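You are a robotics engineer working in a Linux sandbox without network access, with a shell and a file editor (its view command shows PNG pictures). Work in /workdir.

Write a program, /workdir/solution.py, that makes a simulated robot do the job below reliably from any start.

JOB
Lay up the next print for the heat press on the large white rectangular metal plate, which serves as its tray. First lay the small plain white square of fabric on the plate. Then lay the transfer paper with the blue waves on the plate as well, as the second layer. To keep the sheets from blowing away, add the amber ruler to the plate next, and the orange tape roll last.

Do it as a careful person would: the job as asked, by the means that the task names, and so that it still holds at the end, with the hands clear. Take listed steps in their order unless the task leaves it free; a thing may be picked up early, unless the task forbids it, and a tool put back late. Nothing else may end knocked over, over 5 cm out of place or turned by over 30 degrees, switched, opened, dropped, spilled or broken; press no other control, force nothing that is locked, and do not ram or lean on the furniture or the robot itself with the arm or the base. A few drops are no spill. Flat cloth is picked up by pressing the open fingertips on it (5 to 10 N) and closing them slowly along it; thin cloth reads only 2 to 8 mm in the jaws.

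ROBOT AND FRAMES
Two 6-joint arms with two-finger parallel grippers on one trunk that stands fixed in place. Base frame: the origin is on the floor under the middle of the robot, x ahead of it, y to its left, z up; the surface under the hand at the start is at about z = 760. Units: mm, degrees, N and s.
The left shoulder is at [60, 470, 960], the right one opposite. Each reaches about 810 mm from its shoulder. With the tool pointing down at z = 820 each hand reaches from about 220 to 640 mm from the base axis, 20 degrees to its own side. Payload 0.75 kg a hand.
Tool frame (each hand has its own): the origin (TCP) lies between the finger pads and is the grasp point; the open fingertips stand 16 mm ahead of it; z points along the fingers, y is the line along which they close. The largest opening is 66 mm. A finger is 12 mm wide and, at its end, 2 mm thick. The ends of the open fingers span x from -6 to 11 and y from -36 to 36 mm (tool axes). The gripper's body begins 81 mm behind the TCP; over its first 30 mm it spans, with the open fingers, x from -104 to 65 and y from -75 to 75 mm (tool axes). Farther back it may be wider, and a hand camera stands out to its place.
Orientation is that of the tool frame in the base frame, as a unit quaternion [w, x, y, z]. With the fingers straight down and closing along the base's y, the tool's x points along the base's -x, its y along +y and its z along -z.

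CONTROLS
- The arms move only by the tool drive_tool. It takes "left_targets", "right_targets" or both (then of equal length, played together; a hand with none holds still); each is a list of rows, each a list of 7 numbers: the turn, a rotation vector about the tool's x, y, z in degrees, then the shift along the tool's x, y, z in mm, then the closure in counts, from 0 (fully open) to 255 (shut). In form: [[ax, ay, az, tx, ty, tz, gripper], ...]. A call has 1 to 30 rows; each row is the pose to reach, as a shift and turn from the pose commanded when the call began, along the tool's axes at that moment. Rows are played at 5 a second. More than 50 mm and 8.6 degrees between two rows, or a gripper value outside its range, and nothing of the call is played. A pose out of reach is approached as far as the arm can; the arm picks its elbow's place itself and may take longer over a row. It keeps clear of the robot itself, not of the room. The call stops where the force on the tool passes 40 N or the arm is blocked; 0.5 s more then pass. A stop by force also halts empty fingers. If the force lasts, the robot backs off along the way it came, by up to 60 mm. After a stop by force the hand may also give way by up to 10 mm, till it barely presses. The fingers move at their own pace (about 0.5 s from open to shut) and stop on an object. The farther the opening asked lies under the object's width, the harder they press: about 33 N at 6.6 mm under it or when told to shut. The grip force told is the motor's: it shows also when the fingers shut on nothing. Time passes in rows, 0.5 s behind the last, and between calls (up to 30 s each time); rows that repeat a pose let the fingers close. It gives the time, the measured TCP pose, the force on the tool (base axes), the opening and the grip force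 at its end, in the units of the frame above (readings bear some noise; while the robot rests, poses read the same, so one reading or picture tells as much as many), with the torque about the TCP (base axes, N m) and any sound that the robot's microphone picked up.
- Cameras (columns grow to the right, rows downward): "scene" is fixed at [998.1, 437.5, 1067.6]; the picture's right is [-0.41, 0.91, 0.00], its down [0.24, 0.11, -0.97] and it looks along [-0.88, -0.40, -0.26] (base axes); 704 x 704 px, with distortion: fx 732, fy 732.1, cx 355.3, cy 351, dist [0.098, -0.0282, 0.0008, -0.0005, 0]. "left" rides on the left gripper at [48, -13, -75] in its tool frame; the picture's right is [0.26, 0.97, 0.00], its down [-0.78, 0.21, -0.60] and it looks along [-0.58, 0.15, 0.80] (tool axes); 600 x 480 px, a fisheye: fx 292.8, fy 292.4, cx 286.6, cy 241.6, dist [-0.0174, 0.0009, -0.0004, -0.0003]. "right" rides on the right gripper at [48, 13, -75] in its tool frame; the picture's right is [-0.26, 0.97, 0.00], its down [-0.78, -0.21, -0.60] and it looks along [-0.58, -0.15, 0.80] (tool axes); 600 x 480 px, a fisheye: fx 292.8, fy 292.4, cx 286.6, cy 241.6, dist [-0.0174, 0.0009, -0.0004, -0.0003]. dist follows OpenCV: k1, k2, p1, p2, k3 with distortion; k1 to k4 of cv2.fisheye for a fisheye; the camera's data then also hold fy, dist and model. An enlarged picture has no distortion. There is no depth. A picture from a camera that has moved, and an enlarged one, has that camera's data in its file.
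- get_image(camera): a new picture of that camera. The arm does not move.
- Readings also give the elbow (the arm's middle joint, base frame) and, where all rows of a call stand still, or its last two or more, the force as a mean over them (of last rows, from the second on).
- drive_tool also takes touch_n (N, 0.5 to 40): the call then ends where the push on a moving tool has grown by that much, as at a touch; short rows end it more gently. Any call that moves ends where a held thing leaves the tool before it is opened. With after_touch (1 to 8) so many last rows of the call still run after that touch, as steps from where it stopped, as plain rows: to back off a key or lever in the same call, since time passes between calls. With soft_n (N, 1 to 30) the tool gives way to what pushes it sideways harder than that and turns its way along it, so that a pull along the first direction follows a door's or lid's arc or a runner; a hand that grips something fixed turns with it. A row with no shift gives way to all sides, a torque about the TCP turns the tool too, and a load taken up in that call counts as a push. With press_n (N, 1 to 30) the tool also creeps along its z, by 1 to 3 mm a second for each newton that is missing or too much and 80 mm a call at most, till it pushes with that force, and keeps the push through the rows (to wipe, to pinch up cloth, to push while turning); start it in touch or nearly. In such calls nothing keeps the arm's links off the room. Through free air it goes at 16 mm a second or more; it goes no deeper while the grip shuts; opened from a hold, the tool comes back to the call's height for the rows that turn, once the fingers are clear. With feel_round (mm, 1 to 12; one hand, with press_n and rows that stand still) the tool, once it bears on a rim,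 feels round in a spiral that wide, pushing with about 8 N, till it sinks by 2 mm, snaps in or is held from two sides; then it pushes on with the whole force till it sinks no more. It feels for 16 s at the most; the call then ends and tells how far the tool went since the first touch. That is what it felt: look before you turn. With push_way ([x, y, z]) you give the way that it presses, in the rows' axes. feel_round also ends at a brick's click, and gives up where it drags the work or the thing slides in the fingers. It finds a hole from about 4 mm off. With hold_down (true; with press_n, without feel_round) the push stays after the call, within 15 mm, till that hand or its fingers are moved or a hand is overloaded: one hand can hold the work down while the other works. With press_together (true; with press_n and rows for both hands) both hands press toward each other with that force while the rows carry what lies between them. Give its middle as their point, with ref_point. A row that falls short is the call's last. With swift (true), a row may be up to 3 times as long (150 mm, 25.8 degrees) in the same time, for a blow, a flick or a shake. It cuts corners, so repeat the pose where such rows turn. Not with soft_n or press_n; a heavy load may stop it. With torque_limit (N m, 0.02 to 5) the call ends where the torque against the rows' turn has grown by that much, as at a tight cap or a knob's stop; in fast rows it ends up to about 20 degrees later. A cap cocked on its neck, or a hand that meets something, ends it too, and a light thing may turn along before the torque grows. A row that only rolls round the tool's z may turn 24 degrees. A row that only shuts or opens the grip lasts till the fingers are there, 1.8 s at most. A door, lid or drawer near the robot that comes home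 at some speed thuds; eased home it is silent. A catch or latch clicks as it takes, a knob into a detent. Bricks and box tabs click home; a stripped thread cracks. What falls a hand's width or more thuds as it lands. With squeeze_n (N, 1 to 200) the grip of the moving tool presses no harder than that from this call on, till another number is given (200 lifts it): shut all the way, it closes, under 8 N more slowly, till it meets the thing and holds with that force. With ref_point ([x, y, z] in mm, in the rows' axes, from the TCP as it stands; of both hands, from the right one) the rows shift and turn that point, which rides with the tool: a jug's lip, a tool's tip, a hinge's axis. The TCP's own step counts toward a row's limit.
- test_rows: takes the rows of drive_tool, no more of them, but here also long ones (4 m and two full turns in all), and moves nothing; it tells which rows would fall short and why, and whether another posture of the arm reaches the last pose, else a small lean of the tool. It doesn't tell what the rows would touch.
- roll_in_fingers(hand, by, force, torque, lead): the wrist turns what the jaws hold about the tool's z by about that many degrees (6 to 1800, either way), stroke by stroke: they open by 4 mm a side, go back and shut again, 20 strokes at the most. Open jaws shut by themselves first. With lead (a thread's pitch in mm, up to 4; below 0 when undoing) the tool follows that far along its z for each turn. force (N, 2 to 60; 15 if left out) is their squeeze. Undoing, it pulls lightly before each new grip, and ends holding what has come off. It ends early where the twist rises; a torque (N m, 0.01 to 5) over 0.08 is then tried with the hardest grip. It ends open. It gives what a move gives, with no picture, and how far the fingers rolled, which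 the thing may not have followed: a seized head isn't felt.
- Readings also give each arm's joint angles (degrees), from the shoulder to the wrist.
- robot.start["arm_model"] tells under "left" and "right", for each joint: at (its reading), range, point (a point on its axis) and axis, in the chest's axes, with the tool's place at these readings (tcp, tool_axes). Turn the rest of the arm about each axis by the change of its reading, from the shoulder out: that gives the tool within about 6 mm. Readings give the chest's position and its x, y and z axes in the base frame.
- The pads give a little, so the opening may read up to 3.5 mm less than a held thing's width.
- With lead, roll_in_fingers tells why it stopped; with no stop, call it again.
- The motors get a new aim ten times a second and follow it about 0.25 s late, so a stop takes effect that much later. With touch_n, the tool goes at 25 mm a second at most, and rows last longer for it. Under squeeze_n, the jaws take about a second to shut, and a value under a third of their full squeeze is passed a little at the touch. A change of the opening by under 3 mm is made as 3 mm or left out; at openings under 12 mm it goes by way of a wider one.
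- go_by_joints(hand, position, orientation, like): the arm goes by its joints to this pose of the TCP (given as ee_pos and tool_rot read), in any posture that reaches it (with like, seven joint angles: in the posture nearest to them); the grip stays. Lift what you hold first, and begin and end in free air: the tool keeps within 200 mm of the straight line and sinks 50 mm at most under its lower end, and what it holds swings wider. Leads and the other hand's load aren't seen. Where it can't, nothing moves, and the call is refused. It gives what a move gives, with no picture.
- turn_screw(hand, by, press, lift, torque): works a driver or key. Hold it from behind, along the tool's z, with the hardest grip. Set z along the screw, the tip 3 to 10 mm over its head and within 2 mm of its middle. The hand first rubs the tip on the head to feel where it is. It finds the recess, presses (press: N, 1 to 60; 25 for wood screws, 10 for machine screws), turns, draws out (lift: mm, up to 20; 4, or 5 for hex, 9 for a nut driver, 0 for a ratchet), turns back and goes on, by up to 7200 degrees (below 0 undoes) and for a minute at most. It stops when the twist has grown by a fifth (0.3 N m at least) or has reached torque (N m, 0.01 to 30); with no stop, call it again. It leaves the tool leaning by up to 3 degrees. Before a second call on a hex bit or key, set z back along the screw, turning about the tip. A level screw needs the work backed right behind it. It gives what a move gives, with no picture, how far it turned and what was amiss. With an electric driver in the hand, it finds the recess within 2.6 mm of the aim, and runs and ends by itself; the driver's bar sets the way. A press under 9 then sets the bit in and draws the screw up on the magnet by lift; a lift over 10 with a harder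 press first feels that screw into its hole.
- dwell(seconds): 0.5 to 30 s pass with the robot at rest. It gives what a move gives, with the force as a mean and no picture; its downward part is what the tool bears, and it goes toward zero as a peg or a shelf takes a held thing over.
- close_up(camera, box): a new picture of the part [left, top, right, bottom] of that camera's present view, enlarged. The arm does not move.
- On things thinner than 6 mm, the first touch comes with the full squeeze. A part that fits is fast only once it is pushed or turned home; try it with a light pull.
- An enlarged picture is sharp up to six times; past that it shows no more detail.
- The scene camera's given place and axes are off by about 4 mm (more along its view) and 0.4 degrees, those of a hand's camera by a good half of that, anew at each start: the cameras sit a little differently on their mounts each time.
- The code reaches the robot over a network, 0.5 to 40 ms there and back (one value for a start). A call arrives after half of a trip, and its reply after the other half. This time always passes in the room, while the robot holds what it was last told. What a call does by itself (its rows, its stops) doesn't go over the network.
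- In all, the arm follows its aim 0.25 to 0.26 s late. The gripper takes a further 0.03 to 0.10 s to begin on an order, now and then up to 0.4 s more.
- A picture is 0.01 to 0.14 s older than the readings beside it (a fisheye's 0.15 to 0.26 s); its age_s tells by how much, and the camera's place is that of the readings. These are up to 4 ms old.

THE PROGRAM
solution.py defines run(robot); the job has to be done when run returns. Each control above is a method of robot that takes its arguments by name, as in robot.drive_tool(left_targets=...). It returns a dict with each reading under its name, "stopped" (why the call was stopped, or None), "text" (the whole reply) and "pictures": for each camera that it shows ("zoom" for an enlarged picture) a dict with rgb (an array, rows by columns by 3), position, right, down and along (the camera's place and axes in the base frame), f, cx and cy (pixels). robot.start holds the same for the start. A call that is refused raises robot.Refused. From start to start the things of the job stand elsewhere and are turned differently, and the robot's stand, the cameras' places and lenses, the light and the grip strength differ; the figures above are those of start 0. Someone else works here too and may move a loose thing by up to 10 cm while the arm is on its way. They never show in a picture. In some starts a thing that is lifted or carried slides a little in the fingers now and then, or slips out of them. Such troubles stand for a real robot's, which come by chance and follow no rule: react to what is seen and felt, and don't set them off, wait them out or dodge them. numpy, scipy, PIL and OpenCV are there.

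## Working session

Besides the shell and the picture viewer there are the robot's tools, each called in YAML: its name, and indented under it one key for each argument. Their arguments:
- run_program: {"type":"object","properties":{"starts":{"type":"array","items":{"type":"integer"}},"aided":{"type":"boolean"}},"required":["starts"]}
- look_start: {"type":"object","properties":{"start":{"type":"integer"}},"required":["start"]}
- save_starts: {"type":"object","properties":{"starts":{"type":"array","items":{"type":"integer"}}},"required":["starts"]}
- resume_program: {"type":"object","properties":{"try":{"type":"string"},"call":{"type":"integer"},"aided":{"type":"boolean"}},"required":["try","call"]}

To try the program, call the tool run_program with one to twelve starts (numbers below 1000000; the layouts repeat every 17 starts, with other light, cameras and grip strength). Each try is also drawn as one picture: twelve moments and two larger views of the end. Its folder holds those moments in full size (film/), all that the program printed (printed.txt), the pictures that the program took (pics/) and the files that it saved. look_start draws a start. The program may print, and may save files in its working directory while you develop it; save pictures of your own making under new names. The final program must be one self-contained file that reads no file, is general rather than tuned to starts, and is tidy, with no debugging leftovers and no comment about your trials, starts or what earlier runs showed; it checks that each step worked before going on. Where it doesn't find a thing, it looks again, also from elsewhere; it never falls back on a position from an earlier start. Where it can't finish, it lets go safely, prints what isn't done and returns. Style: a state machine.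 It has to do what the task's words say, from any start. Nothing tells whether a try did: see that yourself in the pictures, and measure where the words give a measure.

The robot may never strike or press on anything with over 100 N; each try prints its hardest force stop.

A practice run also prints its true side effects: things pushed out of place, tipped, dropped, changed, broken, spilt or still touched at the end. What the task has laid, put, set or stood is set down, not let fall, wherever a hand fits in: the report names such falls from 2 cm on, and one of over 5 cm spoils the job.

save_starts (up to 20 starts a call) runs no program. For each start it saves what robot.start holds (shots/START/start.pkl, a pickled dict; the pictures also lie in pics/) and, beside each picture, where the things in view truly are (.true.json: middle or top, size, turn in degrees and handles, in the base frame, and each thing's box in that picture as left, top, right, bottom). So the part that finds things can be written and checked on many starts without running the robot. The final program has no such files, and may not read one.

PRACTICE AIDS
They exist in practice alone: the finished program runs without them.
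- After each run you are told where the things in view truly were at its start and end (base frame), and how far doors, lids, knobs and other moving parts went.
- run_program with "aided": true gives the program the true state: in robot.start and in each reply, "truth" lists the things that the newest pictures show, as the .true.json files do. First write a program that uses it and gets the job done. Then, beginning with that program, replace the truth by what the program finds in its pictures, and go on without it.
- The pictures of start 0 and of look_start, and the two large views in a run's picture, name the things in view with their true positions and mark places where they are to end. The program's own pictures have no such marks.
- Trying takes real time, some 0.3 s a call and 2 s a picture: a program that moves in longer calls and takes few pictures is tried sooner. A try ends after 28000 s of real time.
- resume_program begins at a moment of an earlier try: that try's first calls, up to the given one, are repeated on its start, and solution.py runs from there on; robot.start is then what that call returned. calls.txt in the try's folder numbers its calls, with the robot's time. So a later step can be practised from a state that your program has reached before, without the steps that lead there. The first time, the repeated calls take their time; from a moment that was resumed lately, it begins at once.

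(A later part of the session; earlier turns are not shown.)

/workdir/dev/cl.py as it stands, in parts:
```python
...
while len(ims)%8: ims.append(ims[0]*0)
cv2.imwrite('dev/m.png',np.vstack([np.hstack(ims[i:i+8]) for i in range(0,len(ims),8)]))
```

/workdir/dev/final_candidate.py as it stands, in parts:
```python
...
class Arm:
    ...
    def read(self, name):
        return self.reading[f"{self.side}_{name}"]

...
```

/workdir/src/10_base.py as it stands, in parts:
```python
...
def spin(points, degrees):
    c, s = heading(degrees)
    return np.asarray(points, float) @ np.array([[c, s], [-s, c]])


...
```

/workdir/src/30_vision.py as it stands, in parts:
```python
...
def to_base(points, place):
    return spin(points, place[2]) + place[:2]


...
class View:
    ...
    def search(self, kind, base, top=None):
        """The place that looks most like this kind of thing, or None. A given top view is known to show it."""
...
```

```bash
cd /workdir; ls runs/036_start617/pics | head -40; ls runs/036_start619/pics | head -30; head -40 runs/036_start619/calls.txt | tr '\n' ';'; echo; cat runs/037_start617/out.txt | cut -c1-200
```

```text
000_left.json
000_left.png
000_right.json
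000_right.png
000_scene.json
000_scene.png
004_left.json
004_left.png
006_left.json
006_left.png
011_right.json
011_right.png
013_right.json
013_right.png
017_right.json
017_right.png
024_right.json
024_right.png
028_right.json
028_right.png
034_right.json
034_right.png
045_left.json
045_left.png
048_left.json
048_left.png
050_left.json
050_left.png
055_left.json
055_left.png
068_left.json
068_left.png
071_left.json
071_left.png
072_scene.json
072_scene.png
077_left.json
077_left.png
083_left.json
083_left.png
000_left.json
000_left.png
000_right.json
000_right.png
000_scene.json
000_scene.png
001_scene.json
001_scene.png
005_left.json
005_left.png
007_left.json
007_left.png
010_left.json
010_left.png
012_left.json
012_left.png
016_left.json
016_left.png
026_left.json
026_left.png
030_left.json
030_left.png
036_left.json
036_left.png
046_left.json
046_left.png
048_left.json
048_left.png
051_left.json
051_left.png
1 3.1 s get_image;2 7.1 s drive_tool;3 9.2 s drive_tool;4 9.2 s get_image;5 12.1 s drive_tool;6 12.1 s get_image;7 16.9 s drive_tool;8 16.9 s get_image;9 19.3 s drive_tool;10 19.3 s get_image;11 21.2 s drive_tool;12 22.5 s drive_tool;13 22.5 s get_image;14 24.2 s drive_tool;15 26.7 s drive_tool;16 28.1 s drive_tool;17 29.4 s drive_tool;18 32.3 s drive_tool;19 33.4 s drive_tool;20 36.8 s drive_tool;21 36.8 s get_image;22 41.8 s drive_tool;23 43.7 s drive_tool;24 43.7 s get_image;25 45.8 s drive_tool;26 49.9 s drive_tool;27 52.8 s drive_tool;28 54.8 s drive_tool;29 54.8 s get_image;30 57.4 s drive_tool;31 60.1 s drive_tool;32 61.2 s drive_tool;33 64.4 s drive_tool;34 66.3 s drive_tool;35 70.0 s drive_tool;36 70.0 s get_image;37 74.9 s drive_tool;38 74.9 s get_image;39 77.4 s drive_tool;40 77.4 s get_image;
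  0    look s wav[2, -2] pla[1, 2] fab[2, -1] rul[1, 11] | unk ['oth', 'tap'] 
  0    look r wav[-1, -1] pla[-1, 0] fab[0, 0] tap[-2, 2] | unk ['oth'] (289.2 -24.6 h175.6 y-4.0 l-1.3 r0.39)
  0    look l wav[-2, -5] pla[-3, -5] fab[-1, -4] rul[-8, -3] tap[-5, -4] oth[-9, -2] | unk [] (344.3 327.4 h264.6 y3.6 l-4.4 r-3.41)
  1    move r (330.0 -400.0 h220.0 y15.0 l5.0 r0.00) err -0.5 1.2 h-4.7 y0.1 r0.51 w66.0
  2    move l (463.6 244.4 h210.0 y-20.5 l0.0 r0.00) err 0.4 0.7 h-1.6 y-0.2 r0.19 w66.0
  3    look l wav[-2, -5] pla[-4, -5] fab[-2, -5] oth[-8, -2] rul[-7, -3] tap[-5, -4] | unk [] (464.7 245.8 h208.6 y-20.8 l-0.3 r0.15)
  4    move l (430.3 55.7 h210.0 y-33.0 l12.0 r0.00) err -2.1 -0.9 h-0.3 y-0.2 r0.48 w66.0
  5    look l wav[-3, -4] pla[-3, -4] fab[-2, -4] tap[-4, -3] | unk [] (429.7 55.4 h209.9 y-33.5 l11.9 r0.66)
  5 SURVEY -> PLAN 
  5 PLAN -> APPROACH LAY fabric square right grip [23.0, 0.0] y90 o28 lean 15/40 berth [0.0, 0.0, 0.0] tw -42/29 st 546/551 cost 11.6
  6    move l (330.0 480.0 h220.0 y-15.0 l5.0 r0.00) err -0.7 -1.6 h-2.6 y-0.2 r-0.59 w66.0
  7    move r (489.2 -66.7 h95.0 y4.2 l15.0 r0.00) err -2.5 -2.5 h-6.6 y0.2 r-0.60 w27.9
  8    look r pla[-4, -4] fab[-3, -4] | unk [] (487.0 -68.4 h89.3 y4.2 l14.4 r-0.50)
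  9    move r (478.2 -67.7 h40.0 y4.2 l15.0 r0.00) err -1.5 -2.0 h-3.5 y-0.4 r-0.51 w27.9
 10    look r wav[-2, -4] fab[-3, -4] | unk [] (476.9 -69.1 h36.9 y3.8 l14.7 r-0.54)
 11    move r (485.9 -67.0 h11.3 y4.2 l15.0 r0.00) err -0.6 -0.1 h-2.6 y-0.0 r-0.25 w27.9
 12    look r fab[-3, -4] | unk [] (485.5 -66.9 h8.7 y4.2 l15.0 r-0.27)
 12 APPROACH -> GRASP 
 13    move r (487.8 -66.9 h4.0 y4.2 l15.0 r0.00) err -0.1 0.1 h-2.7 y-0.1 r-0.02 w27.9
 14    press [8.0] {} (491.4 -63.7 h0.3 y4.5 l15.9 r0.84) w 28.2 ff 0.8 F [-10.8, -11.0, 12.0]
 15    press [8.0] {'rows': 2, 'roll': -0.84} (491.8 -63.5 h0.1 y4.6 l16.2 r0.35) w 28.2 ff 0.3 F [-13.1, -13.5, 11.3]
 16    press [8.0] {'rows': 2, 'roll': -0.35} (492.7 -63.2 h0.1 y4.5 l16.5 r0.03) w 28.2 ff 0.1 F [-14.9, -15.2, 11.4]
 17    press [8.0, 0.0] {} (495.4 -63.1 h0.1 y4.6 l16.4 r0.02) w 3.7 ff 4.2 F [-8.0, -7.7, 12.3]
 18    touch [0.0] {} (496.6 -61.8 h0.0 y4.1 l16.7 r0.32) w 2.8 ff 2.5 F [-0.2, -1.7, -2.7]
 19    move r (496.6 -61.8 h82.0 y4.1 l16.7 r0.32) err -1.0 1.8 h5.9 y0.1 r0.86 w2.2
 20    look r  | unk [] (495.6 -60.0 h87.9 y4.2 l17.1 r1.18)
 20       H fab at 479 -58 y-22 onplate -113 158 y-14 open 0.34 top 99 cz [47, 76, 80, 16] | held err [18, 25] y26 grip [23.0, 0.0] 90
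 20 GRASP -> CARRY 
 21    move r (359.3 120.0 h82.0 y82.7 l40.0 r0.00) err -2.2 1.1 h5.3 y0.3 r-0.45 w1.9
 22    move r (309.3 120.0 h82.0 y82.7 l40.0 r0.00) err -2.3 1.5 h4.4 y0.2 r0.19 w1.9
 23    look r pla[-2, -1] tap[-2, -1] | unk [] (303.6 123.6 h86.8 y83.3 l40.3 r0.44)
 23       H fab at 305 116 y52 onplate 84 9 y-30 open 0.37 top 97 cz [37, 66, 91, 14] | held err [-23, 11] y31 grip [23.0, 0.0] 90
 23 CARRY -> LAY 
 24    move r (311.0 122.7 h60.0 y82.9 l40.0 r0.00) err -2.6 -1.0 h-2.6 y0.2 r0.13 w1.9
 25    move r (368.3 96.9 h22.0 y82.9 l40.0 r0.00) err 0.5 2.0 h0.7 y-0.1 r-0.13 w1.9
 26    move r (408.8 98.7 h14.0 y82.9 l40.0 r0.00) err 1.8 0.6 h0.6 y-0.1 r0.17 w1.9
 27    move r (409.6 105.3 h6.0 y82.9 l40.0 r0.00) err 2.4 -0.3 h0.7 y-0.1 r0.01 w1.9
 28    look r pla[-1, 0] | unk [] (411.9 104.0 h7.1 y82.8 l40.2 r0.11)
 28       H fab at 388 97 y19 onplate -2 17 y27 open 0.91 top 17 cz [4, 2, 12, 6] | held err [2, 10] y-26 grip [23.0, 0.0] 90
 29    press [2.0] {} (412.5 105.4 h3.7 y82.8 l40.6 r0.06) w 1.9 ff 24.0 F [-9.9, -13.4, 7.8]
 30    press [2.0, 32.0] {'rows': 6} (414.7 108.5 h2.4 y82.6 l41.4 r-0.59) w 32.2 ff 0.0 F [-1.7, -3.1, 9.9]
 32    move r (411.2 69.1 h45.0 y83.3 l41.5 r-0.58) err 0.1 0.2 h-1.9 y-0.2 r-0.03 w32.2
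 32 LAY -> CHECK 
 33    move r (411.3 69.4 h95.0 y83.1 l41.3 r-0.61) err 2.7 -0.8 h1.8 y-0.3 r-0.44 w32.2
 34    move r (330.0 -400.0 h220.0 y15.0 l5.0 r0.00) err -2.3 0.3 h-3.6 y-0.3 r0.48 w32.2
 35    move l (397.4 107.6 h170.0 y-33.1 l0.0 r0.00) err -2.6 1.8 h-3.6 y-0.1 r0.52 w66.0
 36    look l wav[0, -1] pla[-1, -1] oth[-4, 3] rul[-4, 2] tap[-2, 0] | unk ['fab'] (394.6 109.8 h166.9 y-33.2 l-0.9 r0.52)
 36       T fab 7 12 y25 open 1.00 top 6 cz [2, 6, 2, 6] => sound 1 
 36 CHECK -> PLAN 
 36 END pla at 389 114 y172 on fab 7 12 y25 open 1.00 top 6 cz [2, 6, 2, 6] | wav -3 155 y3 open 1.00 top 0 cz [0, 0, 0, 0] | rul 2 -381 y-34 z [0, 3] tilt 0 | tap 18 -168 y-4 z [0, 12] tilt 0
 36 left [-2.  -0.  -0.1  4.8  1.9  1. ] [-1.8   4.61 -1.42  0.19 -0.05 -0.04]
 36 right [-0.2  0.1 -0.   1.5 -0.2  3.7] [-1.17 -0.18  3.49 -0.08 -0.28  0.03]
```

```bash
cd /workdir; cat > dev/mp.py <<'E'
# mp.py cols file[:box] ... montage
import sys,cv2,numpy as np
cols=int(sys.argv[1]); ims=[]
for a in sys.argv[2:]:
    p=a.split(':'); im=cv2.imread(p[0])
    if len(p)>1: x0,y0,x1,y1=map(int,p[1].split(',')); im=im[y0:y1,x0:x1]
    im=cv2.resize(im,(450,360),interpolation=cv2.INTER_CUBIC); cv2.putText(im,p[0].replace('runs/','').replace('pics/','')[:-4],(4,14),0,.45,(0,255,255)); ims.append(im)
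while len(ims)%cols: ims.append(ims[0]*0)
cv2.imwrite('dev/m.png',np.vstack([np.hstack(ims[i:i+cols]) for i in range(0,len(ims),cols)]))
E
a=runs/036_start617/pics; b=runs/036_start619/pics; python dev/mp.py 4 $a/024_right.png $a/028_right.png $a/034_right.png $a/045_left.png:150,80,450,320 $b/026_left.png $b/030_left.png $b/036_left.png $b/046_left.png:150,80,450,320
```

```text
(no output)
```

View /workdir/dev/m.png

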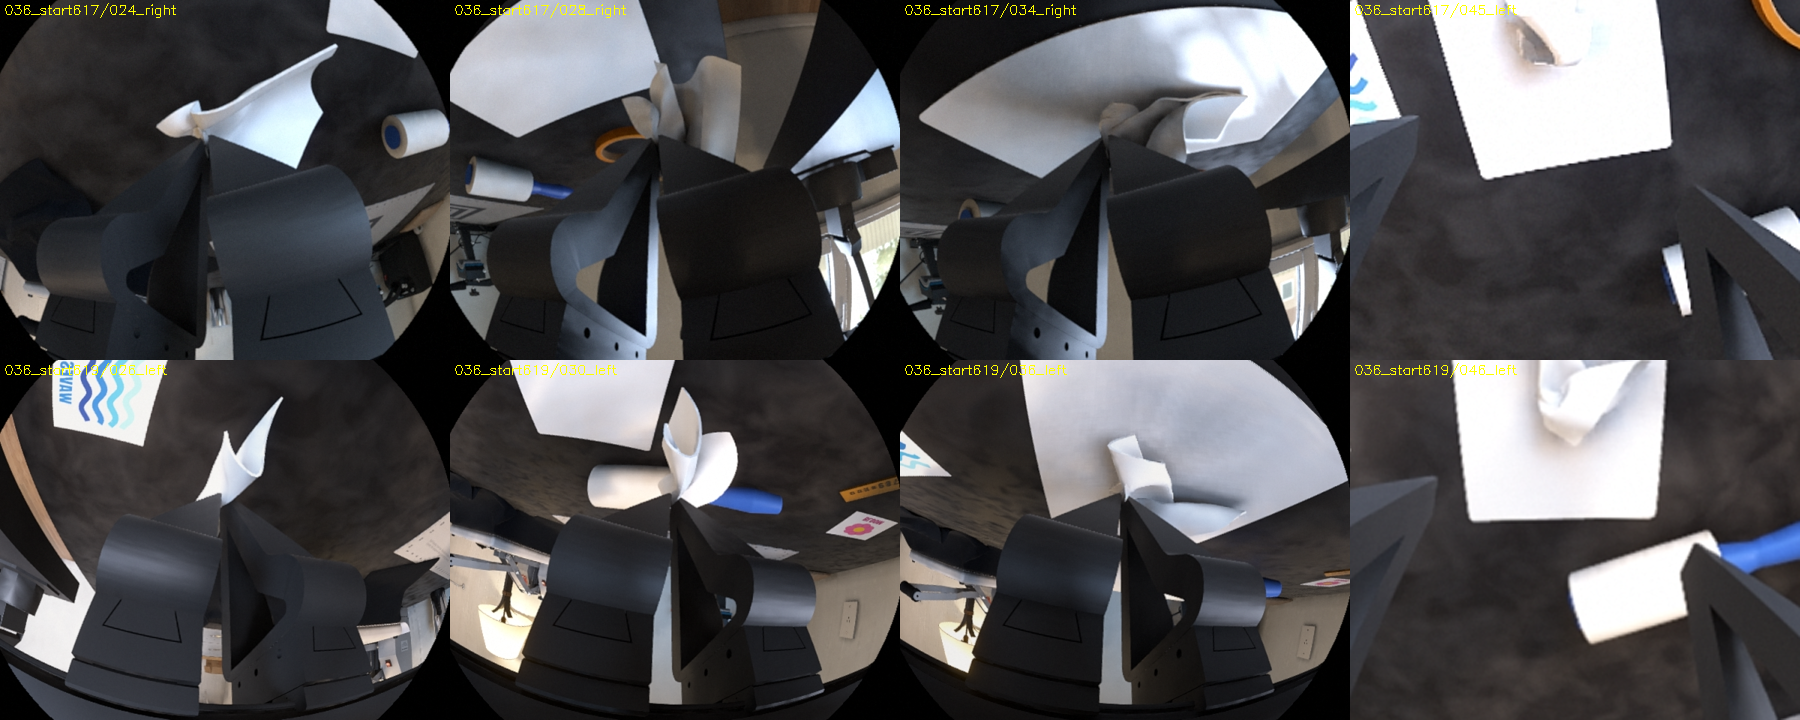

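```bash
cd /workdir; ls runs | sed 's/_start.*//' | uniq -c | tr '\n' ' '; echo; python dev/fh.py 031 032 033 034 035 037 2>&1 | cut -c1-170; ls dev; du -sh runs; df -h . | tail -1
```

```text
      1 002       1 003       1 004       2 005       4 006       8 007       4 008       4 009       4 010       1 011       1 012       1 013       6 014       1 015       1 016      12 017      12 018      10 019      12 020      12 021      10 022       8 023       8 024      12 025       1 026      12 030       8 031       3 032       1 033       6 034       1 035      12 036       2 037 
t226 r 15/40 st 549/553 | -80,-19 y-23 o0.27 |   0,-28 y-42 o0.97 |   5,-20 y 39 o1.00 | drift 0,2 h4 0,3 h2
t256 r 20/45 st 547/564 | -22, 89 y  0 o0.43 |   7, -8 y 13 o0.70 |   2, -3 y  3 o1.00 | drift -2,-1 h3 -3,0 h2
t258 l 30/45 st 576/323 |   1,-78 y -9 o0.32 |   6, -1 y -3 o0.85 |  -5,  1 y-15 o1.00 | drift 0,-1 h2 -1,-4 h2
t262 l 20/40 st 564/354 | -82, 12 y-17 o0.47 |  12,  4 y-22 o0.74 |   1,  6 y-11 o1.00 | drift 1,1 h3 2,3 h2
t315 r 10/35 st 495/551 | -78, 10 y-23 o0.33 |  11,  3 y -6 o0.80 |   6,  1 y  8 o1.00 | drift 1,2 h0 1,3 h0
t408 r 15/45 st 443/507 | -83,-34 y 29 o0.29 |   1,-13 y 44 o0.53 |   0,  5 y 28 o1.00 | drift -1,1 h4 -2,4 h1
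t425 r 15/45 st 444/507 | -73,-14 y -9 o0.31 |   7, -1 y 34 o0.59 |   4,  4 y 30 o1.00 | drift -1,2 h1 -2,3 h1
t449 l 20/40 st 564/354 | -83,  7 y-14 o0.51 |  11,  1 y-21 o0.70 |   4,  6 y-12 o1.00 | drift 1,1 h3 3,4 h3
t401 r 15/40 st 524/564 | -13, 83 y -6 o0.30 |   7, -1 y 11 o0.79 |   1,  0 y  4 o1.00 | drift -1,-2 h3 -1,-4 h2
t403 r 15/45 st 530/572 | -86, -1 y-17 o0.30 |   4,  9 y -2 o0.77 |  -4,  0 y -5 o1.00 | drift 0,-2 h2 1,-4 h1
t404 l 20/40 st 563/357 | -71,  5 y-11 o0.44 |   8,  1 y-10 o0.85 |  -2,  5 y  0 o1.00 | drift 1,1 h2 2,2 h2
t403 r 15/45 st 529/572 | -69,  2 y 22 o0.39 |  11,  9 y 13 o0.82 |  -4,  1 y -2 o1.00 | drift 0,-2 h3 1,-4 h2
t405 r 15/40 st 477/561 | -93,  0 y-12 o0.46 |  11,  2 y-11 o0.71 |   6,  0 y-19 o1.00 | drift 0,0 h1 1,-2 h0
t406 r 5/10  st 503/513 | -71, -1 y 18 o0.29 |   4,  1 y  2 o0.85 |   4, -6 y  3 o1.00 | drift 0,-3 h-1 0,-4 h-1
t409 l 0/0   st 553/507 | -73,  0 y  3 o0.29 |   6, -2 y -2 o0.89 |   4,  0 y -1 o1.00 | drift 1,0 h1 0,0 h1
t410 r 15/45 st 529/567 | -47, 63 y 24 o0.31 |   0, -7 y 25 o0.78 |   0, -3 y 18 o1.00 | drift -1,0 h3 -3,0 h2
t412 r 5/10  st 502/542 | -76, -5 y  5 o0.24 |   4, -2 y -4 o0.83 |   6, -2 y  0 o1.00 | drift 1,-2 h2 1,-3 h1
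t413 r 15/40 st 546/551 | -78, -2 y-19 o0.29 |   3, -5 y 11 o0.74 |   1, -6 y 24 o1.00 | drift 0,2 h3 0,3 h2
t410 r 15/45 st 529/567 | -46, 65 y 23 o0.30 |   2, -5 y 26 o0.79 |  -4,  2 y 18 o1.00 | drift -1,-1 h3 -4,-3 h2
t617 r 15/40 st 546/551 | -83, -9 y-29 o0.37 |   1,-17 y 26 o0.91 |  -6,-11 y 25 o1.00 | drift 0,1 h3 2,4 h2
t619 l 20/40 st 562/352 | -69,  1 y -8 o0.36 |   6, -3 y -6 o0.85 |   3,  1 y  4 o1.00 | drift 1,1 h5 2,3 h4
an1.py
an2.py
an3.py
an4.py
an5.py
an6.py
an7.py
an8.py
bad1.py
build.sh
cams.py
cl.py
drop.py
e1.py
e2.py
e3.py
e4.py
e5.py
e6.py
e7.py
e8.py
e9.py
ed.py
fc.py
fh.py
final_candidate.py
fit0.py
fl.py
fl_rls.pkl
fl_srl.pkl
fr.py
fr2.py
geo.py
gl.py
gl2.py
hands_left.png
hands_right.png
m.png
mont.py
mp.py
ph.py
pl.py
plot.py
pw.py
roll.py
rp.py
s.sh
scenes0.png
scenes1.png
scenes2.png
sh.py
stat.py
stop1.py
stopn.py
summ.py
tb.py
tc.py
te.py
tops.png
tops.py
tp.py
tv.py
var1.py
vp.py
wrap.py
xlib.py
xr.py
zm.py
7.0G	runs
/dev/vda        252G  8.8G   73G  11% /
```

```bash
cd /workdir; cat src/40_table.py
```

```text
# ---------------------------------------------------------------- the table

class Table:
    """What lies where, kept up from the pictures of all cameras."""

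    LOOSE = np.array([15.0, 15.0, 12.0])            # doubt in the place of a thing that was just found
    CLUTTER_HEIGHT = 56.0                           # taken for anything that is not a known thing
    SHELF_X, SHELF_HEIGHT = 205.0, 78.0             # the robot's own stand

    def __init__(self, robot, belief, arms):
        self.robot, self.belief, self.arms = robot, belief, arms
        self.known = set()                          # things whose place holds
        self.shapes = {kind: kind for kind in KINDS}    # their outlines as they lie; a sheet may be folded
        self.laid = []                              # things on the plate, from the bottom up
        self.creases = set()                        # where the paper was pinched, in its own axes
        self.clutter = np.zeros(GRID.shape[:2])     # evidence of other things
        self.clutter_distance = np.full(GRID.shape[:2], 1000.0)
        self.view = None
        belief.reset(("scene", "mount"), [8.0] * 3 + [0.6] * 3)
        for kind in KINDS:
            belief.reset(kind, self.LOOSE, [400.0, 150.0, 0.0])

    def place(self, kind):
        return self.belief[kind].copy()

    def on_plate(self, kind):
        """A thing's place in the plate's axes."""
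        place, plate = self.place(kind), self.place(PLATE)
        return np.r_[to_own(place, plate), place[2] - plate[2]]

    def overhang(self, kind):
        """How far a thing's outline stands out beyond the plate's."""
        return -PLATE.depth(to_base(kind.outline()[0], self.on_plate(kind))).min()

    def touches_plate(self, kind):
        return PLATE.depth(to_base(kind.outline()[0], self.on_plate(kind))).max() > 0.0

    def expect(self, kind, place, shape=None):
        self.belief.reset(kind, self.LOOSE, place)
        self.shapes[kind] = shape or kind
        self.known.add(kind)

    # -- looking

    def look(self, *cameras, pictures=None):
        """Bring the table up to date from new pictures, or given ones. Returns the things seen."""
        pictures = pictures or {camera: self.robot.get_image(camera=camera)["pictures"][camera] for camera in cameras}
        views = [View(camera, pictures[camera], self.belief, self.arms.get(camera)) for camera in cameras]
        seen = [self.study(view) for view in views]
        if self.known.issuperset((PLATE, *LAYERS)) and not any(arm.load for arm in self.arms.values()):
            for view, things in zip(views, seen):
                if view.arm and things:
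                    self.note_clutter(view)
        return sum(seen, [])

    def study(self, view):
        self.view = view
        loads = [arm.load for arm in self.arms.values()]
        if view.arm and view.arm.load:
            self.measure_load(view)
            view.hide(self.load_bodies(view.arm))
        free = [kind for kind in KINDS if kind not in loads and not (kind in self.laid and kind in SHEETS)]
        return [kind for kind in sorted(free, key=lambda kind: kind not in self.known) if self.locate(view, kind)]

    def measure_load(self, view):
        """See how a stiff thing sits in the fingers."""
        arm, kind, pose = view.arm, view.arm.load, view.arm.pose
        if kind not in SHEETS:
            place = arm.grip.place_held(pose)
            free = np.diag(np.r_[[0.3] * 3, [0.1] * 3, self.LOOSE / 2] ** 2)
            match = view.fit(kind, place, free, max(pose.height, 0.0))
            if match.quality > 0.7 and match.support > 0.3:
                arm.grip = arm.grip.holding(place + match.change[6:], pose)

    @staticmethod
    def load_bodies(arm):
        pose, kind = arm.pose, arm.load
        place, lowest = arm.grip.place_held(pose), max(pose.height - HANG[kind], 0.0)
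        if kind is FABRIC:
            return replace(kind, width=30.0).bodies(np.r_[pose.xy, pose.yaw], 4.0, lowest, pose.height)
        if kind is PAPER:
            return kind.bodies(place, 12.0, lowest, pose.height)
        return kind.bodies(place, 4.0, lowest - 3.0, pose.height + kind.thickness + 3.0)

    def base(self, kind, place=None):
        """How high the underside of a thing is where it lies, or at another place."""
        place = self.place(kind) if place is None else place
        on_sheets = self.laid and kind not in (PLATE, *SHEETS) and PLATE.depth(to_own(place, self.place(PLATE))) > 0
        return STACK_HEIGHT + 4.5 * (kind is TAPE) if on_sheets else 0.0

    def apart(self, view, kind, margin):
        """The view without the other known things of the same colour."""
        loads = [arm.load for arm in self.arms.values()]
        others = [other for other in self.known if other.colour == kind.colour and other not in (kind, *loads)]
        return view.without([body for other in others for body in other.bodies(
            self.place(other), margin, self.base(other), self.base(other) + other.thickness + 1.0)])

    def locate(self, view, kind):
        """Follow a thing from its known place, or find it anew. Returns whether it was seen."""
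        view = self.apart(view, kind, 1.0) if kind.colour == ORANGE else view
        camera_link = view.camera_link()
        link = np.vstack([camera_link, self.belief.link({kind: np.eye(3)})])
        place, match, least = self.place(kind), None, 0.45 if kind.colour == ORANGE else 0.6
        doubtful = kind not in self.known or self.shapes[kind] is not kind
        if not doubtful:
            self.belief.loosen(kind, [0.3, 0.3, 0.2])
            tracked = view.fit(kind, place, self.belief.spread(link), self.base(kind))
            if tracked.quality > 0.7 and tracked.support > 0.2:
                match = tracked
            doubtful = view.arm and tracked.quality < 0.9 and tracked.visible > 0.35
            least = max(least, tracked.support + 0.1)
        guess = view.search(kind, self.base(kind)) if doubtful else None
        if guess is not None and (kind not in self.known or np.linalg.norm((guess - place)[:2]) < 130.0):
            guess[2] = place[2] + wrap(guess[2] - place[2], kind.period)
            free = np.pad(self.belief.spread(camera_link), (0, 3)) + np.diag(np.r_[np.zeros(6), self.LOOSE ** 2])
            fresh = view.fit(kind, guess, free, self.base(kind, guess))
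            if fresh.quality > 0.8 and fresh.support > least and self.may_be(view, kind, guess):
                self.expect(kind, guess)
                match = fresh
        if match:
            self.belief.update(link, match.change, match.covariance)
        if kind in self.known and view.arm and self.belied(view, kind, match):
            self.known.discard(kind)
        return match is not None and kind in self.known

    def may_be(self, view, kind, place):
        """Whether what was matched here bears the right print, and is not some other known thing."""
        if kind.colour != WHITE or kind is PLATE:
            return True
        colours = view.colours(kind, place)
        wrong = sum(colours[colour] for colour in (BLUE, PINK) if colour != kind.motif)
        printed = colours[kind.motif] > max(0.03, 3.0 * wrong) if kind.motif else wrong < 0.03
        return printed and all(np.linalg.norm((self.place(other) - place)[:2]) > 30.0
                               for other in self.known if other is not kind and other.colour == WHITE)

    def belied(self, view, kind, match):
        """Whether a near picture shows bare table, or the wrong print, where a thing should be."""
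        place = self.place(kind)
        if np.linalg.norm(view.camera()[0] - raised(place[:2], 0.0)) > 380.0:
            return False
        colours = view.colours(self.shapes[kind], place, self.base(kind))
        misprinted = kind in SHEETS and colours[PINK] + colours[BLUE] * (kind is FABRIC) > 0.1
        bare = colours[DARK] + colours[WHITE] * (kind.colour == ORANGE)
        return misprinted or (not match and bare > {PLATE: 0.05, TAPE: 0.5}.get(kind, 0.3))

    def locate_roughly(self, kind, within=130.0):
        """Take an unexplained patch of a thing's colour for it: it may lie folded, tilted or overlapped."""
        view, last = self.apart(self.view, kind, 3.0), self.place(kind)
        if kind not in SHEETS:
            place = view.search(kind, self.base(kind))
            if place is not None:
                self.expect(kind, place)
            return place is not None
        top = view.top(2.0)
        own = ((top == WHITE) | (top == BLUE)) & morph(view.stands_out(2.0), cv2.MORPH_CLOSE, 9)
        own &= (self.clutter_distance > 10.0) & (GRID[..., 0] > 205.0)
        count, labels = cv2.connectedComponents(morph(own, cv2.MORPH_OPEN, 4).astype(np.uint8))
        for patch in sorted((labels == label for label in range(1, count)), key=np.sum, reverse=True):
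            share = patch.sum() * CELL ** 2 / (kind.length * kind.width)
            if (0.15 < share < 1.5 and (top[patch] == BLUE).mean() < (0.5 if kind.motif else 0.03)
                    and np.linalg.norm(GRID[patch].mean(axis=0) - last[:2]) < within):
                place, shape = view.search(kind, 0.0, np.where(patch | (top == DARK), top, HIDDEN)), kind
                if place is None or self.view.colours(kind, place)[DARK] > 0.1:
                    centre, (length, width), yaw = cv2.minAreaRect(GRID[patch].astype(np.float32))
                    place, shape = np.r_[centre, yaw], replace(kind, length=length + CELL, width=width + CELL)
                if shape is kind:
                    place[2] = last[2] + wrap(place[2] - last[2], kind.period)
                self.expect(kind, place, shape)
                return True
        return False

    def print_on_plate(self):
        """Where on the plate the latest picture shows the blue waves, or None."""
        points = to_own(GRID[self.view.top(STACK_HEIGHT) == BLUE], self.place(PLATE))
        points = points[PLATE.depth(points) > 0.0]
        return points.mean(axis=0) if len(points) > 20 else None

    # -- obstacles

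    def note_clutter(self, view):
        """Whatever else stands out from the table, half way up its height, counts as an obstacle."""
        height = self.CLUTTER_HEIGHT / 2
        margins = {kind: 35.0 if kind is PLATE and self.laid else 8.0 for kind in self.known}
        top = view.without([body for kind, margin in margins.items() for body in kind.bodies(
            self.place(kind), margin, 0.0, kind.thickness + 3.0)]).top(height)
        foreign = view.stands_out(height) & (top != ORANGE) & (GRID[..., 0] > 250.0)
        bare = view.top(height, view.rgb).max(axis=2) < 0.33
        if OTHER_PAPER in self.known:               # it may have been seen before it was recognised
            self.clutter[OTHER_PAPER.depth(to_own(GRID, self.place(OTHER_PAPER))) > -25.0] = 0.0
        self.clutter = np.clip(self.clutter + (top != HIDDEN) * (foreign - 2.0 * bare), -2.0, 3.0)
        solid = morph(self.clutter > 0, cv2.MORPH_OPEN, 5).astype(np.uint8)
        for _ in range(6):                          # it may go on where no picture has shown bare table
            solid = cv2.dilate(solid, np.ones((3, 3))) * (self.clutter >= 0)
        outside, inside = (cv2.distanceTransform(mask, cv2.DIST_L2, 3) for mask in (1 - solid, solid))
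        self.clutter_distance = CELL * np.minimum(outside - inside, 400.0)

    def clearance(self, points, ignore):
        """The least level distance from these points to anything that stands as high as they do."""
        heights = points[:, 2] - TABLE_Z
        distance = map_coordinates(self.clutter_distance, cell_of(points).T[::-1], order=1, mode="nearest")
        gaps = [distance[heights < self.CLUTTER_HEIGHT], points[heights < self.SHELF_HEIGHT, 0] - self.SHELF_X]
        for kind in self.known.difference(ignore):
            depth = self.shapes[kind].depth(to_own(points[heights < kind.thickness + 5.0], self.place(kind)))
            gaps.append(-np.minimum(depth, 0.5) if kind.colour == WHITE else -depth)
        return np.concatenate(gaps).min(initial=100.0)
```

```bash
cd /workdir; ls -lt dev/*.py | head -30 | awk '{print $5,$6,$7,$8,$9}' | tr '\n' ';'; echo; cat dev/var1.py | head -40; cat dev/drop.py; sed -n 1,75p src/30_vision.py
```

```text
537 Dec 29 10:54 dev/mp.py;74452 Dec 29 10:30 dev/final_candidate.py;6426 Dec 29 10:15 dev/wrap.py;360 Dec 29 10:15 dev/drop.py;249 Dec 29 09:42 dev/bad1.py;3032 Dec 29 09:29 dev/fl.py;90 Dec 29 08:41 dev/stop1.py;7 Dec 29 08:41 dev/stopn.py;1177 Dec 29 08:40 dev/pw.py;1747 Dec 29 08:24 dev/tp.py;1081 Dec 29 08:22 dev/cl.py;1395 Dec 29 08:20 dev/gl2.py;2140 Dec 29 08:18 dev/gl.py;1308 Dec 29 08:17 dev/rp.py;429 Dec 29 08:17 dev/pl.py;1170 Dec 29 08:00 dev/te.py;1753 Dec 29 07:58 dev/fr2.py;1471 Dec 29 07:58 dev/fr.py;1591 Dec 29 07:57 dev/ph.py;1121 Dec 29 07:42 dev/fc.py;1491 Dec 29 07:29 dev/tc.py;2304 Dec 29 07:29 dev/tv.py;1033 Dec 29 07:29 dev/tb.py;1643 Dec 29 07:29 dev/stat.py;300 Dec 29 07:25 dev/ed.py;1677 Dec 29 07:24 dev/fh.py;1241 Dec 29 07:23 dev/sh.py;293 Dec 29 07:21 dev/roll.py;874 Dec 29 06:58 dev/var1.py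;466 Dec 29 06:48 dev/e9.py;
VAR={170:(16,0,0),171:(16,0,1),173:(16,1,0),174:(16,1,1),175:(22,0,0),177:(22,0,1),178:(22,1,0),179:(22,1,1),181:(30,0,1),185:(30,1,1),186:(30,1,0),176:(12,0,1)}
if START in VAR:
    b,tz,pr=VAR[START]
    Planner.PAPER_BITE=float(b); Planner.PAPER_OPENING=b+13.0; Planner.PAPER_HELD=61.75-b
    if pr: PRESSED=(FABRIC,PAPER)
    if tz:
        _bd=Arm.bearing_down
        Arm.bearing_down=lambda a,f: {"press_n":f} if JOB[0].task.kind is PAPER else _bd(a,f)
def _zoom(j,r):
    if j.task.kind is FABRIC and j.sound==1:
        v=j.table.view; u=v.project(raised(to_base(PLATE.outline()[0]*0.8,j.table.place(PLATE)),1.0)); lo=np.maximum(u.min(0),0); hi=np.minimum(u.max(0),(599,479))
        p=j.robot.close_up(camera=v.name,box=[int(x) for x in (*lo,*hi)])['pictures']['zoom']; cv2.imwrite('zoom.png',p['rgb'][...,::-1])
if START in (170,174,175): hook(Job,'check',_zoom)

_carry=Job.carry; DROPPED=[]
def _drop(j):
    arm=j.task.arm; k=j.task.kind
    if k is (FABRIC if START%2 else PAPER) and not DROPPED:
        DROPPED.append(1); arm.move(arm.between(arm.pose,j.task.hover(j.table),[0.25,0.55,0.85][START%3]),pace=25.0); arm.set_fingers(25.0); arm.set_fingers(0.0); say('DROPPED',k.name)
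    return _carry(j)
Job.carry=_drop


# ---------------------------------------------------------------- things

HIDDEN, DARK, WHITE, BLUE, PINK, ORANGE = range(6)
CELL = 2.5                                          # mm in a cell of the top view
GRID = np.stack(np.meshgrid(np.arange(170.0, 770.0, CELL), np.arange(-380.0, 720.0, CELL)), axis=-1)


def cell_of(points):
    return (np.asarray(points)[..., :2] - GRID[0, 0]) / CELL


def raised(points, height):
    return np.concatenate([points, np.zeros_like(points[..., :1]) + TABLE_Z + height], axis=-1)


def morph(mask, operation, cells):
    return cv2.morphologyEx(mask.astype(np.uint8), operation, np.ones((cells, cells))) > 0


def to_base(points, place):
    return spin(points, place[2]) + place[:2]


def to_own(points, place):
    return spin(np.asarray(points)[..., :2] - place[:2], -place[2])


@dataclass(frozen=True)
class Kind:
    """A thing's shape and colours. Its place is (x, y, bearing of its length)."""
    name: str
    length: float
    width: float
    thickness: float
    colour: int
    motif: int = None           # the colour of a print on it
    hole: float = 0.0           # a ring's inner diameter

    @property
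    def period(self):
        """The turn after which its outline is the same again."""
        return 5.0 if self.hole else 90.0 if self.length == self.width else 180.0

    def depth(self, points):
        """How far points, in the thing's own axes, lie inside its outline."""
        if self.hole:
            radius = np.linalg.norm(points, axis=-1)
            return np.minimum(self.length / 2 - radius, radius - self.hole / 2)
        return np.minimum(self.length / 2 - np.abs(points[..., 0]), self.width / 2 - np.abs(points[..., 1]))

    def bodies(self, place, margin, low, high):
        """The corners of convex bodies that enclose it between two heights."""
        if self.hole:
            radii = (self.hole / 2 - margin, self.length / 2 + margin + 1.0)
            parts = [[radius * heading(angle + step) for radius in radii for step in (0, 30)]
                     for angle in range(0, 360, 30)]
        else:
            half = np.array([self.length, self.width]) / 2 + margin
            parts = [half * [(1, 1), (1, -1), (-1, -1), (-1, 1)]]
        return [np.vstack([raised(to_base(part, place), height) for height in (low, high)]) for part in parts]

    def outline(self):
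        """Points along its edges and their outward normals, in its own axes."""
        if self.hole:
            rays = np.array([heading(angle) for angle in range(0, 360, 4)])
            return rays * self.length / 2, rays
        points, normals = [], []
        for angle in range(0, 360, 90):
            out, along = (self.length, self.width) if angle % 180 == 0 else (self.width, self.length)
            steps = np.linspace(5.0 - along / 2, along / 2 - 5.0, max(6, round(along / 4)))
            points.append(spin(np.c_[np.full(len(steps), out / 2), steps], angle))
            normals.append(np.tile(heading(angle), (len(steps), 1)))
        return np.vstack(points), np.vstack(normals)
```

```bash
cd /workdir; cat > dev/fg.py <<'E'
# hang of the fabric after the lift and at hover: corners relative to the fingertips (forward, toward long flap, up)
import sys,pickle,glob,re,numpy as np
exec(open('src/10_base.py').read()); exec(open('src/30_vision.py').read())
rows=[]
for d in sorted(sum((glob.glob(f'runs/{a}_start*') for a in sys.argv[1:]),[])):
    try: st,rec=pickle.load(open(d+'/log.pkl','rb')); L=open(d+'/out.txt').read().split('\n')
    except Exception: continue
    idx=[i for i,l in enumerate(L) if ' H fab' in l]
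    if len(idx)!=3: continue
    R={int(r[0][1:]):r for r in rec}; pl_=[l for l in L if 'APPROACH LAY fab' in l][-1]
    g=eval(re.search(r'grip (\[.*?\])',pl_).group(1)); gy=int(re.search(r'\] y(-?\d+)',pl_).group(1))
    side=np.sign(spin(-np.array(g),-gy)[1])
    o=d[5:8]+'_'+d.split('start')[1].ljust(4)+re.search(r'lean \S+',pl_).group(0)[5:].ljust(6)
    for i in idx[:2]:
        c=int(L[i][:3]); x,y,h,yaw=map(float,re.search(r'\((\S+) (\S+) h(\S+) y(\S+)',L[i-1]).groups())
        q=np.array({t['name']:t for t in R[c][4]}['blank fabric patch']['own_corners'])
        q=np.c_[spin(q[:,:2]-(x,y),-yaw)*(1,side),q[:,2]-760-h]
        if i==idx[0]:
            dist=np.linalg.norm(q,axis=1); far=np.argsort(-dist)[:2]; near=[k for k in range(4) if k not in far]
            order=sorted(far,key=lambda k:-q[k,0])+sorted(near,key=lambda k:-q[k,0])
        q=q[order]; o+=' | '+' '.join('%3d,%3d,%3d '%tuple(v) for v in q[:2])+'z %3d %3d'%(q[2,2],q[3,2])
    T=[l for l in L if ' T fab' in l]
    o+=' | '+(re.search(r'y\S+ open \S+',T[0]).group(0) if T else '')
    rows.append((int(re.search(r'lean (\d+)',pl_).group(1)),o))
for r in sorted(rows): print(r[1])
E
python dev/fg.py 023 024 030 031 032 033 034 035 037
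```

```text
030_440 0/5    |  41, 17,-56  -34, 11,-55 z -12  -8 |  37, 17,-56  -34,  5,-58 z -12  -9 | y3 open 1.00
034_406 5/10   |  44,  6,-51  -34, 13,-52 z  -2  -2 |  38, 19,-50  -35,  3,-55 z  -7  -1 | y4 open 1.00
034_412 5/10   |  36, 13,-54  -42,  6,-54 z  -4  -5 |  41, 17,-50  -35,  1,-58 z  -3 -10 | y1 open 1.00
030_400 10/35  |  51,  6,-47  -37,  8,-49 z  -5  -7 |  61, -4,-26  -17,  9,-60 z  15 -22 | y-1 open 1.00
030_417 10/35  |  47,  6,-49  -41,  9,-48 z  -6  -3 |  60, 14,-27  -20, 10,-58 z  10 -17 | y-1 open 1.00
030_436 10/35  |  44,  7,-44  -43, -4,-48 z   0  -6 |  49,  6,-33  -32, 14,-55 z  23 -20 | y7 open 1.00
030_451 10/30  |  47,  8,-48  -41,  0,-47 z  -5  -5 |  57, -7,-34  -25,  3,-56 z  16  -6 | y-1 open 1.00
031_315 10/35  |  31, 12,-52  -45,  0,-52 z   0  -5 |  53, 17,-31  -19, 23,-58 z  25 -17 | y8 open 1.00
024_226 15/40  |  38, 14,-55  -36,-10,-54 z   1  -9 |  50,  7,-42  -18, 22,-55 z  26 -18 | y11 open 0.96
024_234 15/30  |  59, 18,-26   48,-19,-22 z -42   6 |  58,  8,-19   47,-28,-13 z -47  -4 | y-16 open 1.00
030_316 15/40  |  47, 12,-47  -40, 10,-50 z  -1 -10 |  64,  4,-26  -18, 13,-58 z  34 -19 | y6 open 1.00
030_408 15/40  |  45,  0,-48  -43,  0,-47 z  -5  -2 |   7, 27,-44  -19,  0,-60 z  -8 -20 | y1 open 1.00
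030_425 15/40  |  44,  7,-48  -43,  5,-49 z  -7  -5 |   9, 26,-47  -20,  2,-61 z -10 -21 | y23 open 0.72
030_450 15/40  |  25, 42,-33  -47,  2,-28 z  10  -2 |  28, 33,-31  -30,-22,-46 z  29 -21 | y5 open 1.00
031_226 15/40  | -40, 19,-69  -61,  1,-37 z -28  -8 | -33, 13,-79  -59,  8,-47 z -30 -15 | y40 open 1.00
031_408 15/45  |  41,  5,-55  -36,  0,-54 z  -3  -7 |  21, 40,-43   -9,  0,-60 z   0 -21 | y29 open 1.00
031_425 15/45  |  41,  5,-54  -37,  3,-55 z  -7  -7 |  56, 15,-30   -6, -1,-62 z  23 -20 | y31 open 1.00
032_401 15/40  |  31, 39,-35  -45,  5,-47 z   6  -7 |  39, 33,-25  -22,  6,-59 z  18 -20 | y5 open 1.00
032_403 15/45  |  29, 25,-39  -44, -5,-46 z   7  -5 |  39, 31,-16  -24,  9,-58 z  19 -19 | y-5 open 1.00
033_403 15/45  |  44,  6,-48  -43, -5,-48 z  -2  -7 |  27,-13,-41  -22,  9,-59 z  10 -22 | y-2 open 1.00
034_410 15/45  |  49,  0,-48  -39,  2,-47 z  -6  -7 |  59,  1,-23  -19,  9,-60 z  28 -21 | y18 open 1.00
034_413 15/40  | -15, 21,-72  -70,  0,-19 z  -7   2 |   9, -6,-75  -46,  2,-49 z  -2 -12 | y25 open 1.00
035_410 15/45  |  47,  4,-49  -40, -7,-49 z  -2  -6 |  60,  5,-19  -20,  7,-59 z  33 -21 | y19 open 1.00
037_617 15/40  | -16, 22,-71  -55,  3,-40 z  -7 -11 |   4, 18,-72  -51, -2,-49 z   4 -20 | y25 open 1.00
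023_234 20/20  |  57,-13,-18   53,  5,-56 z   1 -46 |  38, 15,-21   25, 15,-61 z  -5 -42 | y26 open 0.90
024_239 20/45  |  46,  3,-45  -41,  2,-43 z   0   0 |  48,-17,-27  -29,  5,-56 z  35 -18 | y7 open 1.00
024_251 20/40  |  47,  7,-48  -40, 11,-49 z  -5  -4 |  46, -2,-44  -19, 11,-57 z   1 -18 | y3 open 1.00
024_256 20/45  |  48,  2,-48  -40, -6,-49 z  -3  -6 |  55,  7,-22  -26,  1,-58 z  27 -18 | y7 open 1.00
024_262 20/40  |  13, -8,-62  -52, 12,-37 z -32   7 |  26,-13,-58  -28, 22,-48 z -23  -5 | y17 open 0.90
030_426 20/45  |  49, -2,-50  -39,-10,-48 z  -3  -3 |  54,  4,-29  -30,  8,-57 z  33 -17 | y6 open 1.00
030_432 20/40  |  43, 14,-49  -44, 10,-49 z  -7  -8 |  47,  3,-46  -18, 13,-59 z   1 -23 | y2 open 1.00
030_449 20/40  |  48, 24,-47  -39, 10,-49 z  -6  -2 |  49, 32,-41  -11,  5,-57 z   0 -12 | y19 open 0.92
031_256 20/45  |  27, 29,-45  -55,  5,-20 z  -2 -13 |  32, 38,-27  -49,  5,-38 z  23 -22 | y4 open 1.00
031_262 20/40  |  51,  1,-25  -28, 39,-38 z -11   0 |  65, 13, -5   -9, 31,-46 z  -4 -11 | y-11 open 1.00
031_449 20/40  |  53, 19,-13  -27, 47,-29 z   4   8 |  63, 19,  0  -13, 35,-41 z  23  -5 | y-12 open 1.00
032_404 20/40  |  48,  4,-47  -36,  3,-50 z  -3  -8 |  50, -5,-41  -20,  9,-57 z   3 -20 | y-1 open 1.00
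037_619 20/40  |  44, 12,-51  -44, 13,-53 z  -9 -10 |  47,  1,-47  -18, 13,-59 z   0 -21 | y4 open 1.00
023_262 25/25  |  55, 28,-11  -18, 61,  0 z  11  10 |  58, 15,-21  -16, 55, -8 z  10  10 | y2 open 1.00
023_226 30/30  |  48,  4,-47  -40,  5,-50 z  -5  -7 |  45,  3,-52  -40,  8,-48 z -15 -12 | y19 open 0.95
024_241 30/45  |  39, 16,-53  -44, 27,-31 z -41   7 |  45, 17,-51  -37, 17,-44 z -38   0 | y7 open 1.00
024_258 30/45  |  47, -3,-36  -23, 33,-33 z -17   6 |  58, -4,-23  -11, 34,-39 z  -5  -5 | y-19 open 1.00
031_258 30/45  |  11,-16,-65  -53, 13,-29 z -27   8 |  26,-15,-61  -35,  0,-47 z -18  -5 | y-15 open 1.00
023_227 35/35  |  47,  4,-49  -40,  4,-49 z  -6  -8 |  41,  6,-53  -45,  7,-47 z -12  -9 | y4 open 1.00
023_239 35/35  |  41,  0,-51  -46, -1,-52 z -10  -9 |  17, 29,-60  -50, 13,-50 z -22 -12 | y23 open 0.89
023_243 35/35  |  43,  9,-49  -44, 11,-47 z  -7  -4 |  35, 31,-53  -39,  6,-48 z -15  -9 | y-0 open 1.00
023_256 35/35  |  28, 29,-49  -43, -6,-50 z -14  -3 |  12, 32,-60  -33,  8,-53 z -29 -11 | y24 open 0.69
023_258 35/35  |  21, 14,-60  -44,  0,-42 z -25   2 |  21, 14,-63  -44,  0,-44 z -28   1 | y12 open 0.64
```

```bash
cd /workdir; cat dev/tp.py; ls shots | tr '\n' ' ' | cut -c1-300; cat > dev/lay.py <<'E'
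import json,glob,cv2,numpy as np
exec(open('src/10_base.py').read()); exec(open('src/30_vision.py').read())
ims=[]
for s in range(17):
    T={}
    for q in range(s,460,17):
        for f in glob.glob(f'shots/{q}/pics/*.true.json'):
            for t in json.load(open(f)) if isinstance(json.load(open(f)),list) else json.load(open(f))['things']: T.setdefault(t['name'],t)
        if T: break
    im=np.zeros((240,380,3),np.uint8); P=lambda p:np.c_[(620-np.atleast_2d(p)[:,1])*.45,(700-np.atleast_2d(p)[:,0])*.45].astype(np.int32)
    for y in (470,-470): cv2.circle(im,tuple(P([60,y])[0].tolist()),int(550*.45),(70,70,70),1)
    for n,t in T.items():
        c=t.get('centre') or t.get('middle')
        if 'own_corners' in t: cv2.fillPoly(im,[P(np.array(t['own_corners']))],{'b':(255,255,255),'w':(255,140,0),'f':(200,80,255)}[n[0]])
        elif 'tape' in n: cv2.circle(im,tuple(P(c)[0].tolist()),20,(0,140,255),3)
        elif 'sticky' in n: continue
        else:
            L,W,a,col={'bl':(178,127,90,(150,150,150)),'am':(150,28,0,(0,180,220)),'li':(220,50,0,(0,0,220))}[n[:2]]
            cv2.fillPoly(im,[P(to_base(np.array([(1,1),(1,-1),(-1,-1),(-1,1)])*(L/2,W/2),np.r_[c[:2],t['yaw']+a]))],col)
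    cv2.putText(im,str(s),(4,16),0,.6,(0,255,0)); im[-1]=im[:,-1]=120; ims.append(im)
while len(ims)%5: ims.append(im*0)
cv2.imwrite('dev/m.png',np.vstack([np.hstack(ims[i:i+5]) for i in range(0,len(ims),5)]))
E
python dev/lay.py
```

```text
# offline planning on the true layouts
import sys,pickle,glob,json,time,numpy as np
sys.path.insert(0,'.')
import solution as S
N={S.PLATE:'blank photo plate',S.FABRIC:'blank fabric patch',S.PAPER:'wave transfer',S.RULER:'amber ruler',S.TAPE:'heat tape roll'}
class R: pass
import os; SH=np.array(eval(os.environ.get('SH','0,0,0')))
for s in map(int,sys.argv[1:]) if sys.argv[1:] else range(17):
    T={}
    for f in glob.glob(f'shots/{s}/pics/*.true.json')+glob.glob(f'shots/{s}/*.true.json'):
        d=json.load(open(f)); d=d if isinstance(d,list) else d.get('things',d)
        for t in d: T[t['name']]=t
    r=R(); r.start=pickle.load(open(f'shots/{s}/start.pkl','rb')); j=S.Job(r); tb=j.table
    for k,n in N.items():
        t=T[n]
        if 'own_corners' in t: c=np.array(t['own_corners']); p=np.r_[c.mean(0)[:2],S.bearing(c[1]-c[0]+c[2]-c[3])]
        else: p=np.r_[t['centre'][:2],t['yaw']+(90 if k is S.PLATE else 0)]
        tb.expect(k,p+SH)
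    o='%2d'%s; t0=time.time()
    for k in S.LAYERS:
        p=j.planner.plan(S.Errand.LAY,k,True); c=j.planner.pick_cost(p)+j.planner.berth_cost(p)+j.planner.put_cost(p) if p else 0
        if not p: o+=' | none'; continue
        o+=' | %s %4.1f l%2d/%2d s%d/%d'%(p.arm.side[0],c,p.pick_lean,p.put_lean,p.arm.stretch(p.pick(tb)),p.arm.stretch(p.put(tb)))+(' k%3d'%S.wrap(p.berth[2],90) if k in S.SHEETS else '')
        if p.errand!=S.Errand.LAY: o+=' DRAG %s'%(p.berth,)
        if k is S.PAPER:
            al,ac=S.spin(p.grip.held,p.berth[2]); tb.creases.add(round(S.bearing(p.grip.held))%360); o+=' c%2d'%(np.sign(ac) if abs(ac)>abs(al) else 0)
        if k is S.RULER: o+=' v%3d'%p.berth[1]
        tb.expect(k,p.target(tb)); tb.laid.append(k)
    print(o,'%.0fs'%(time.time()-t0))
0 1 10 11 12 13 14 15 16 2 3 316 4 400 401 402 403 404 405 406 407 408 409 410 411 412 413 414 415 416 417 418 419 420 421 422 423 424 425 426 427 428 429 430 431 432 433 434 435 436 437 438 439 440 441 442 443 444 445 446 447 448 449 450 451 452 453 454 455 456 457 458 5 6 7 8 9 
```

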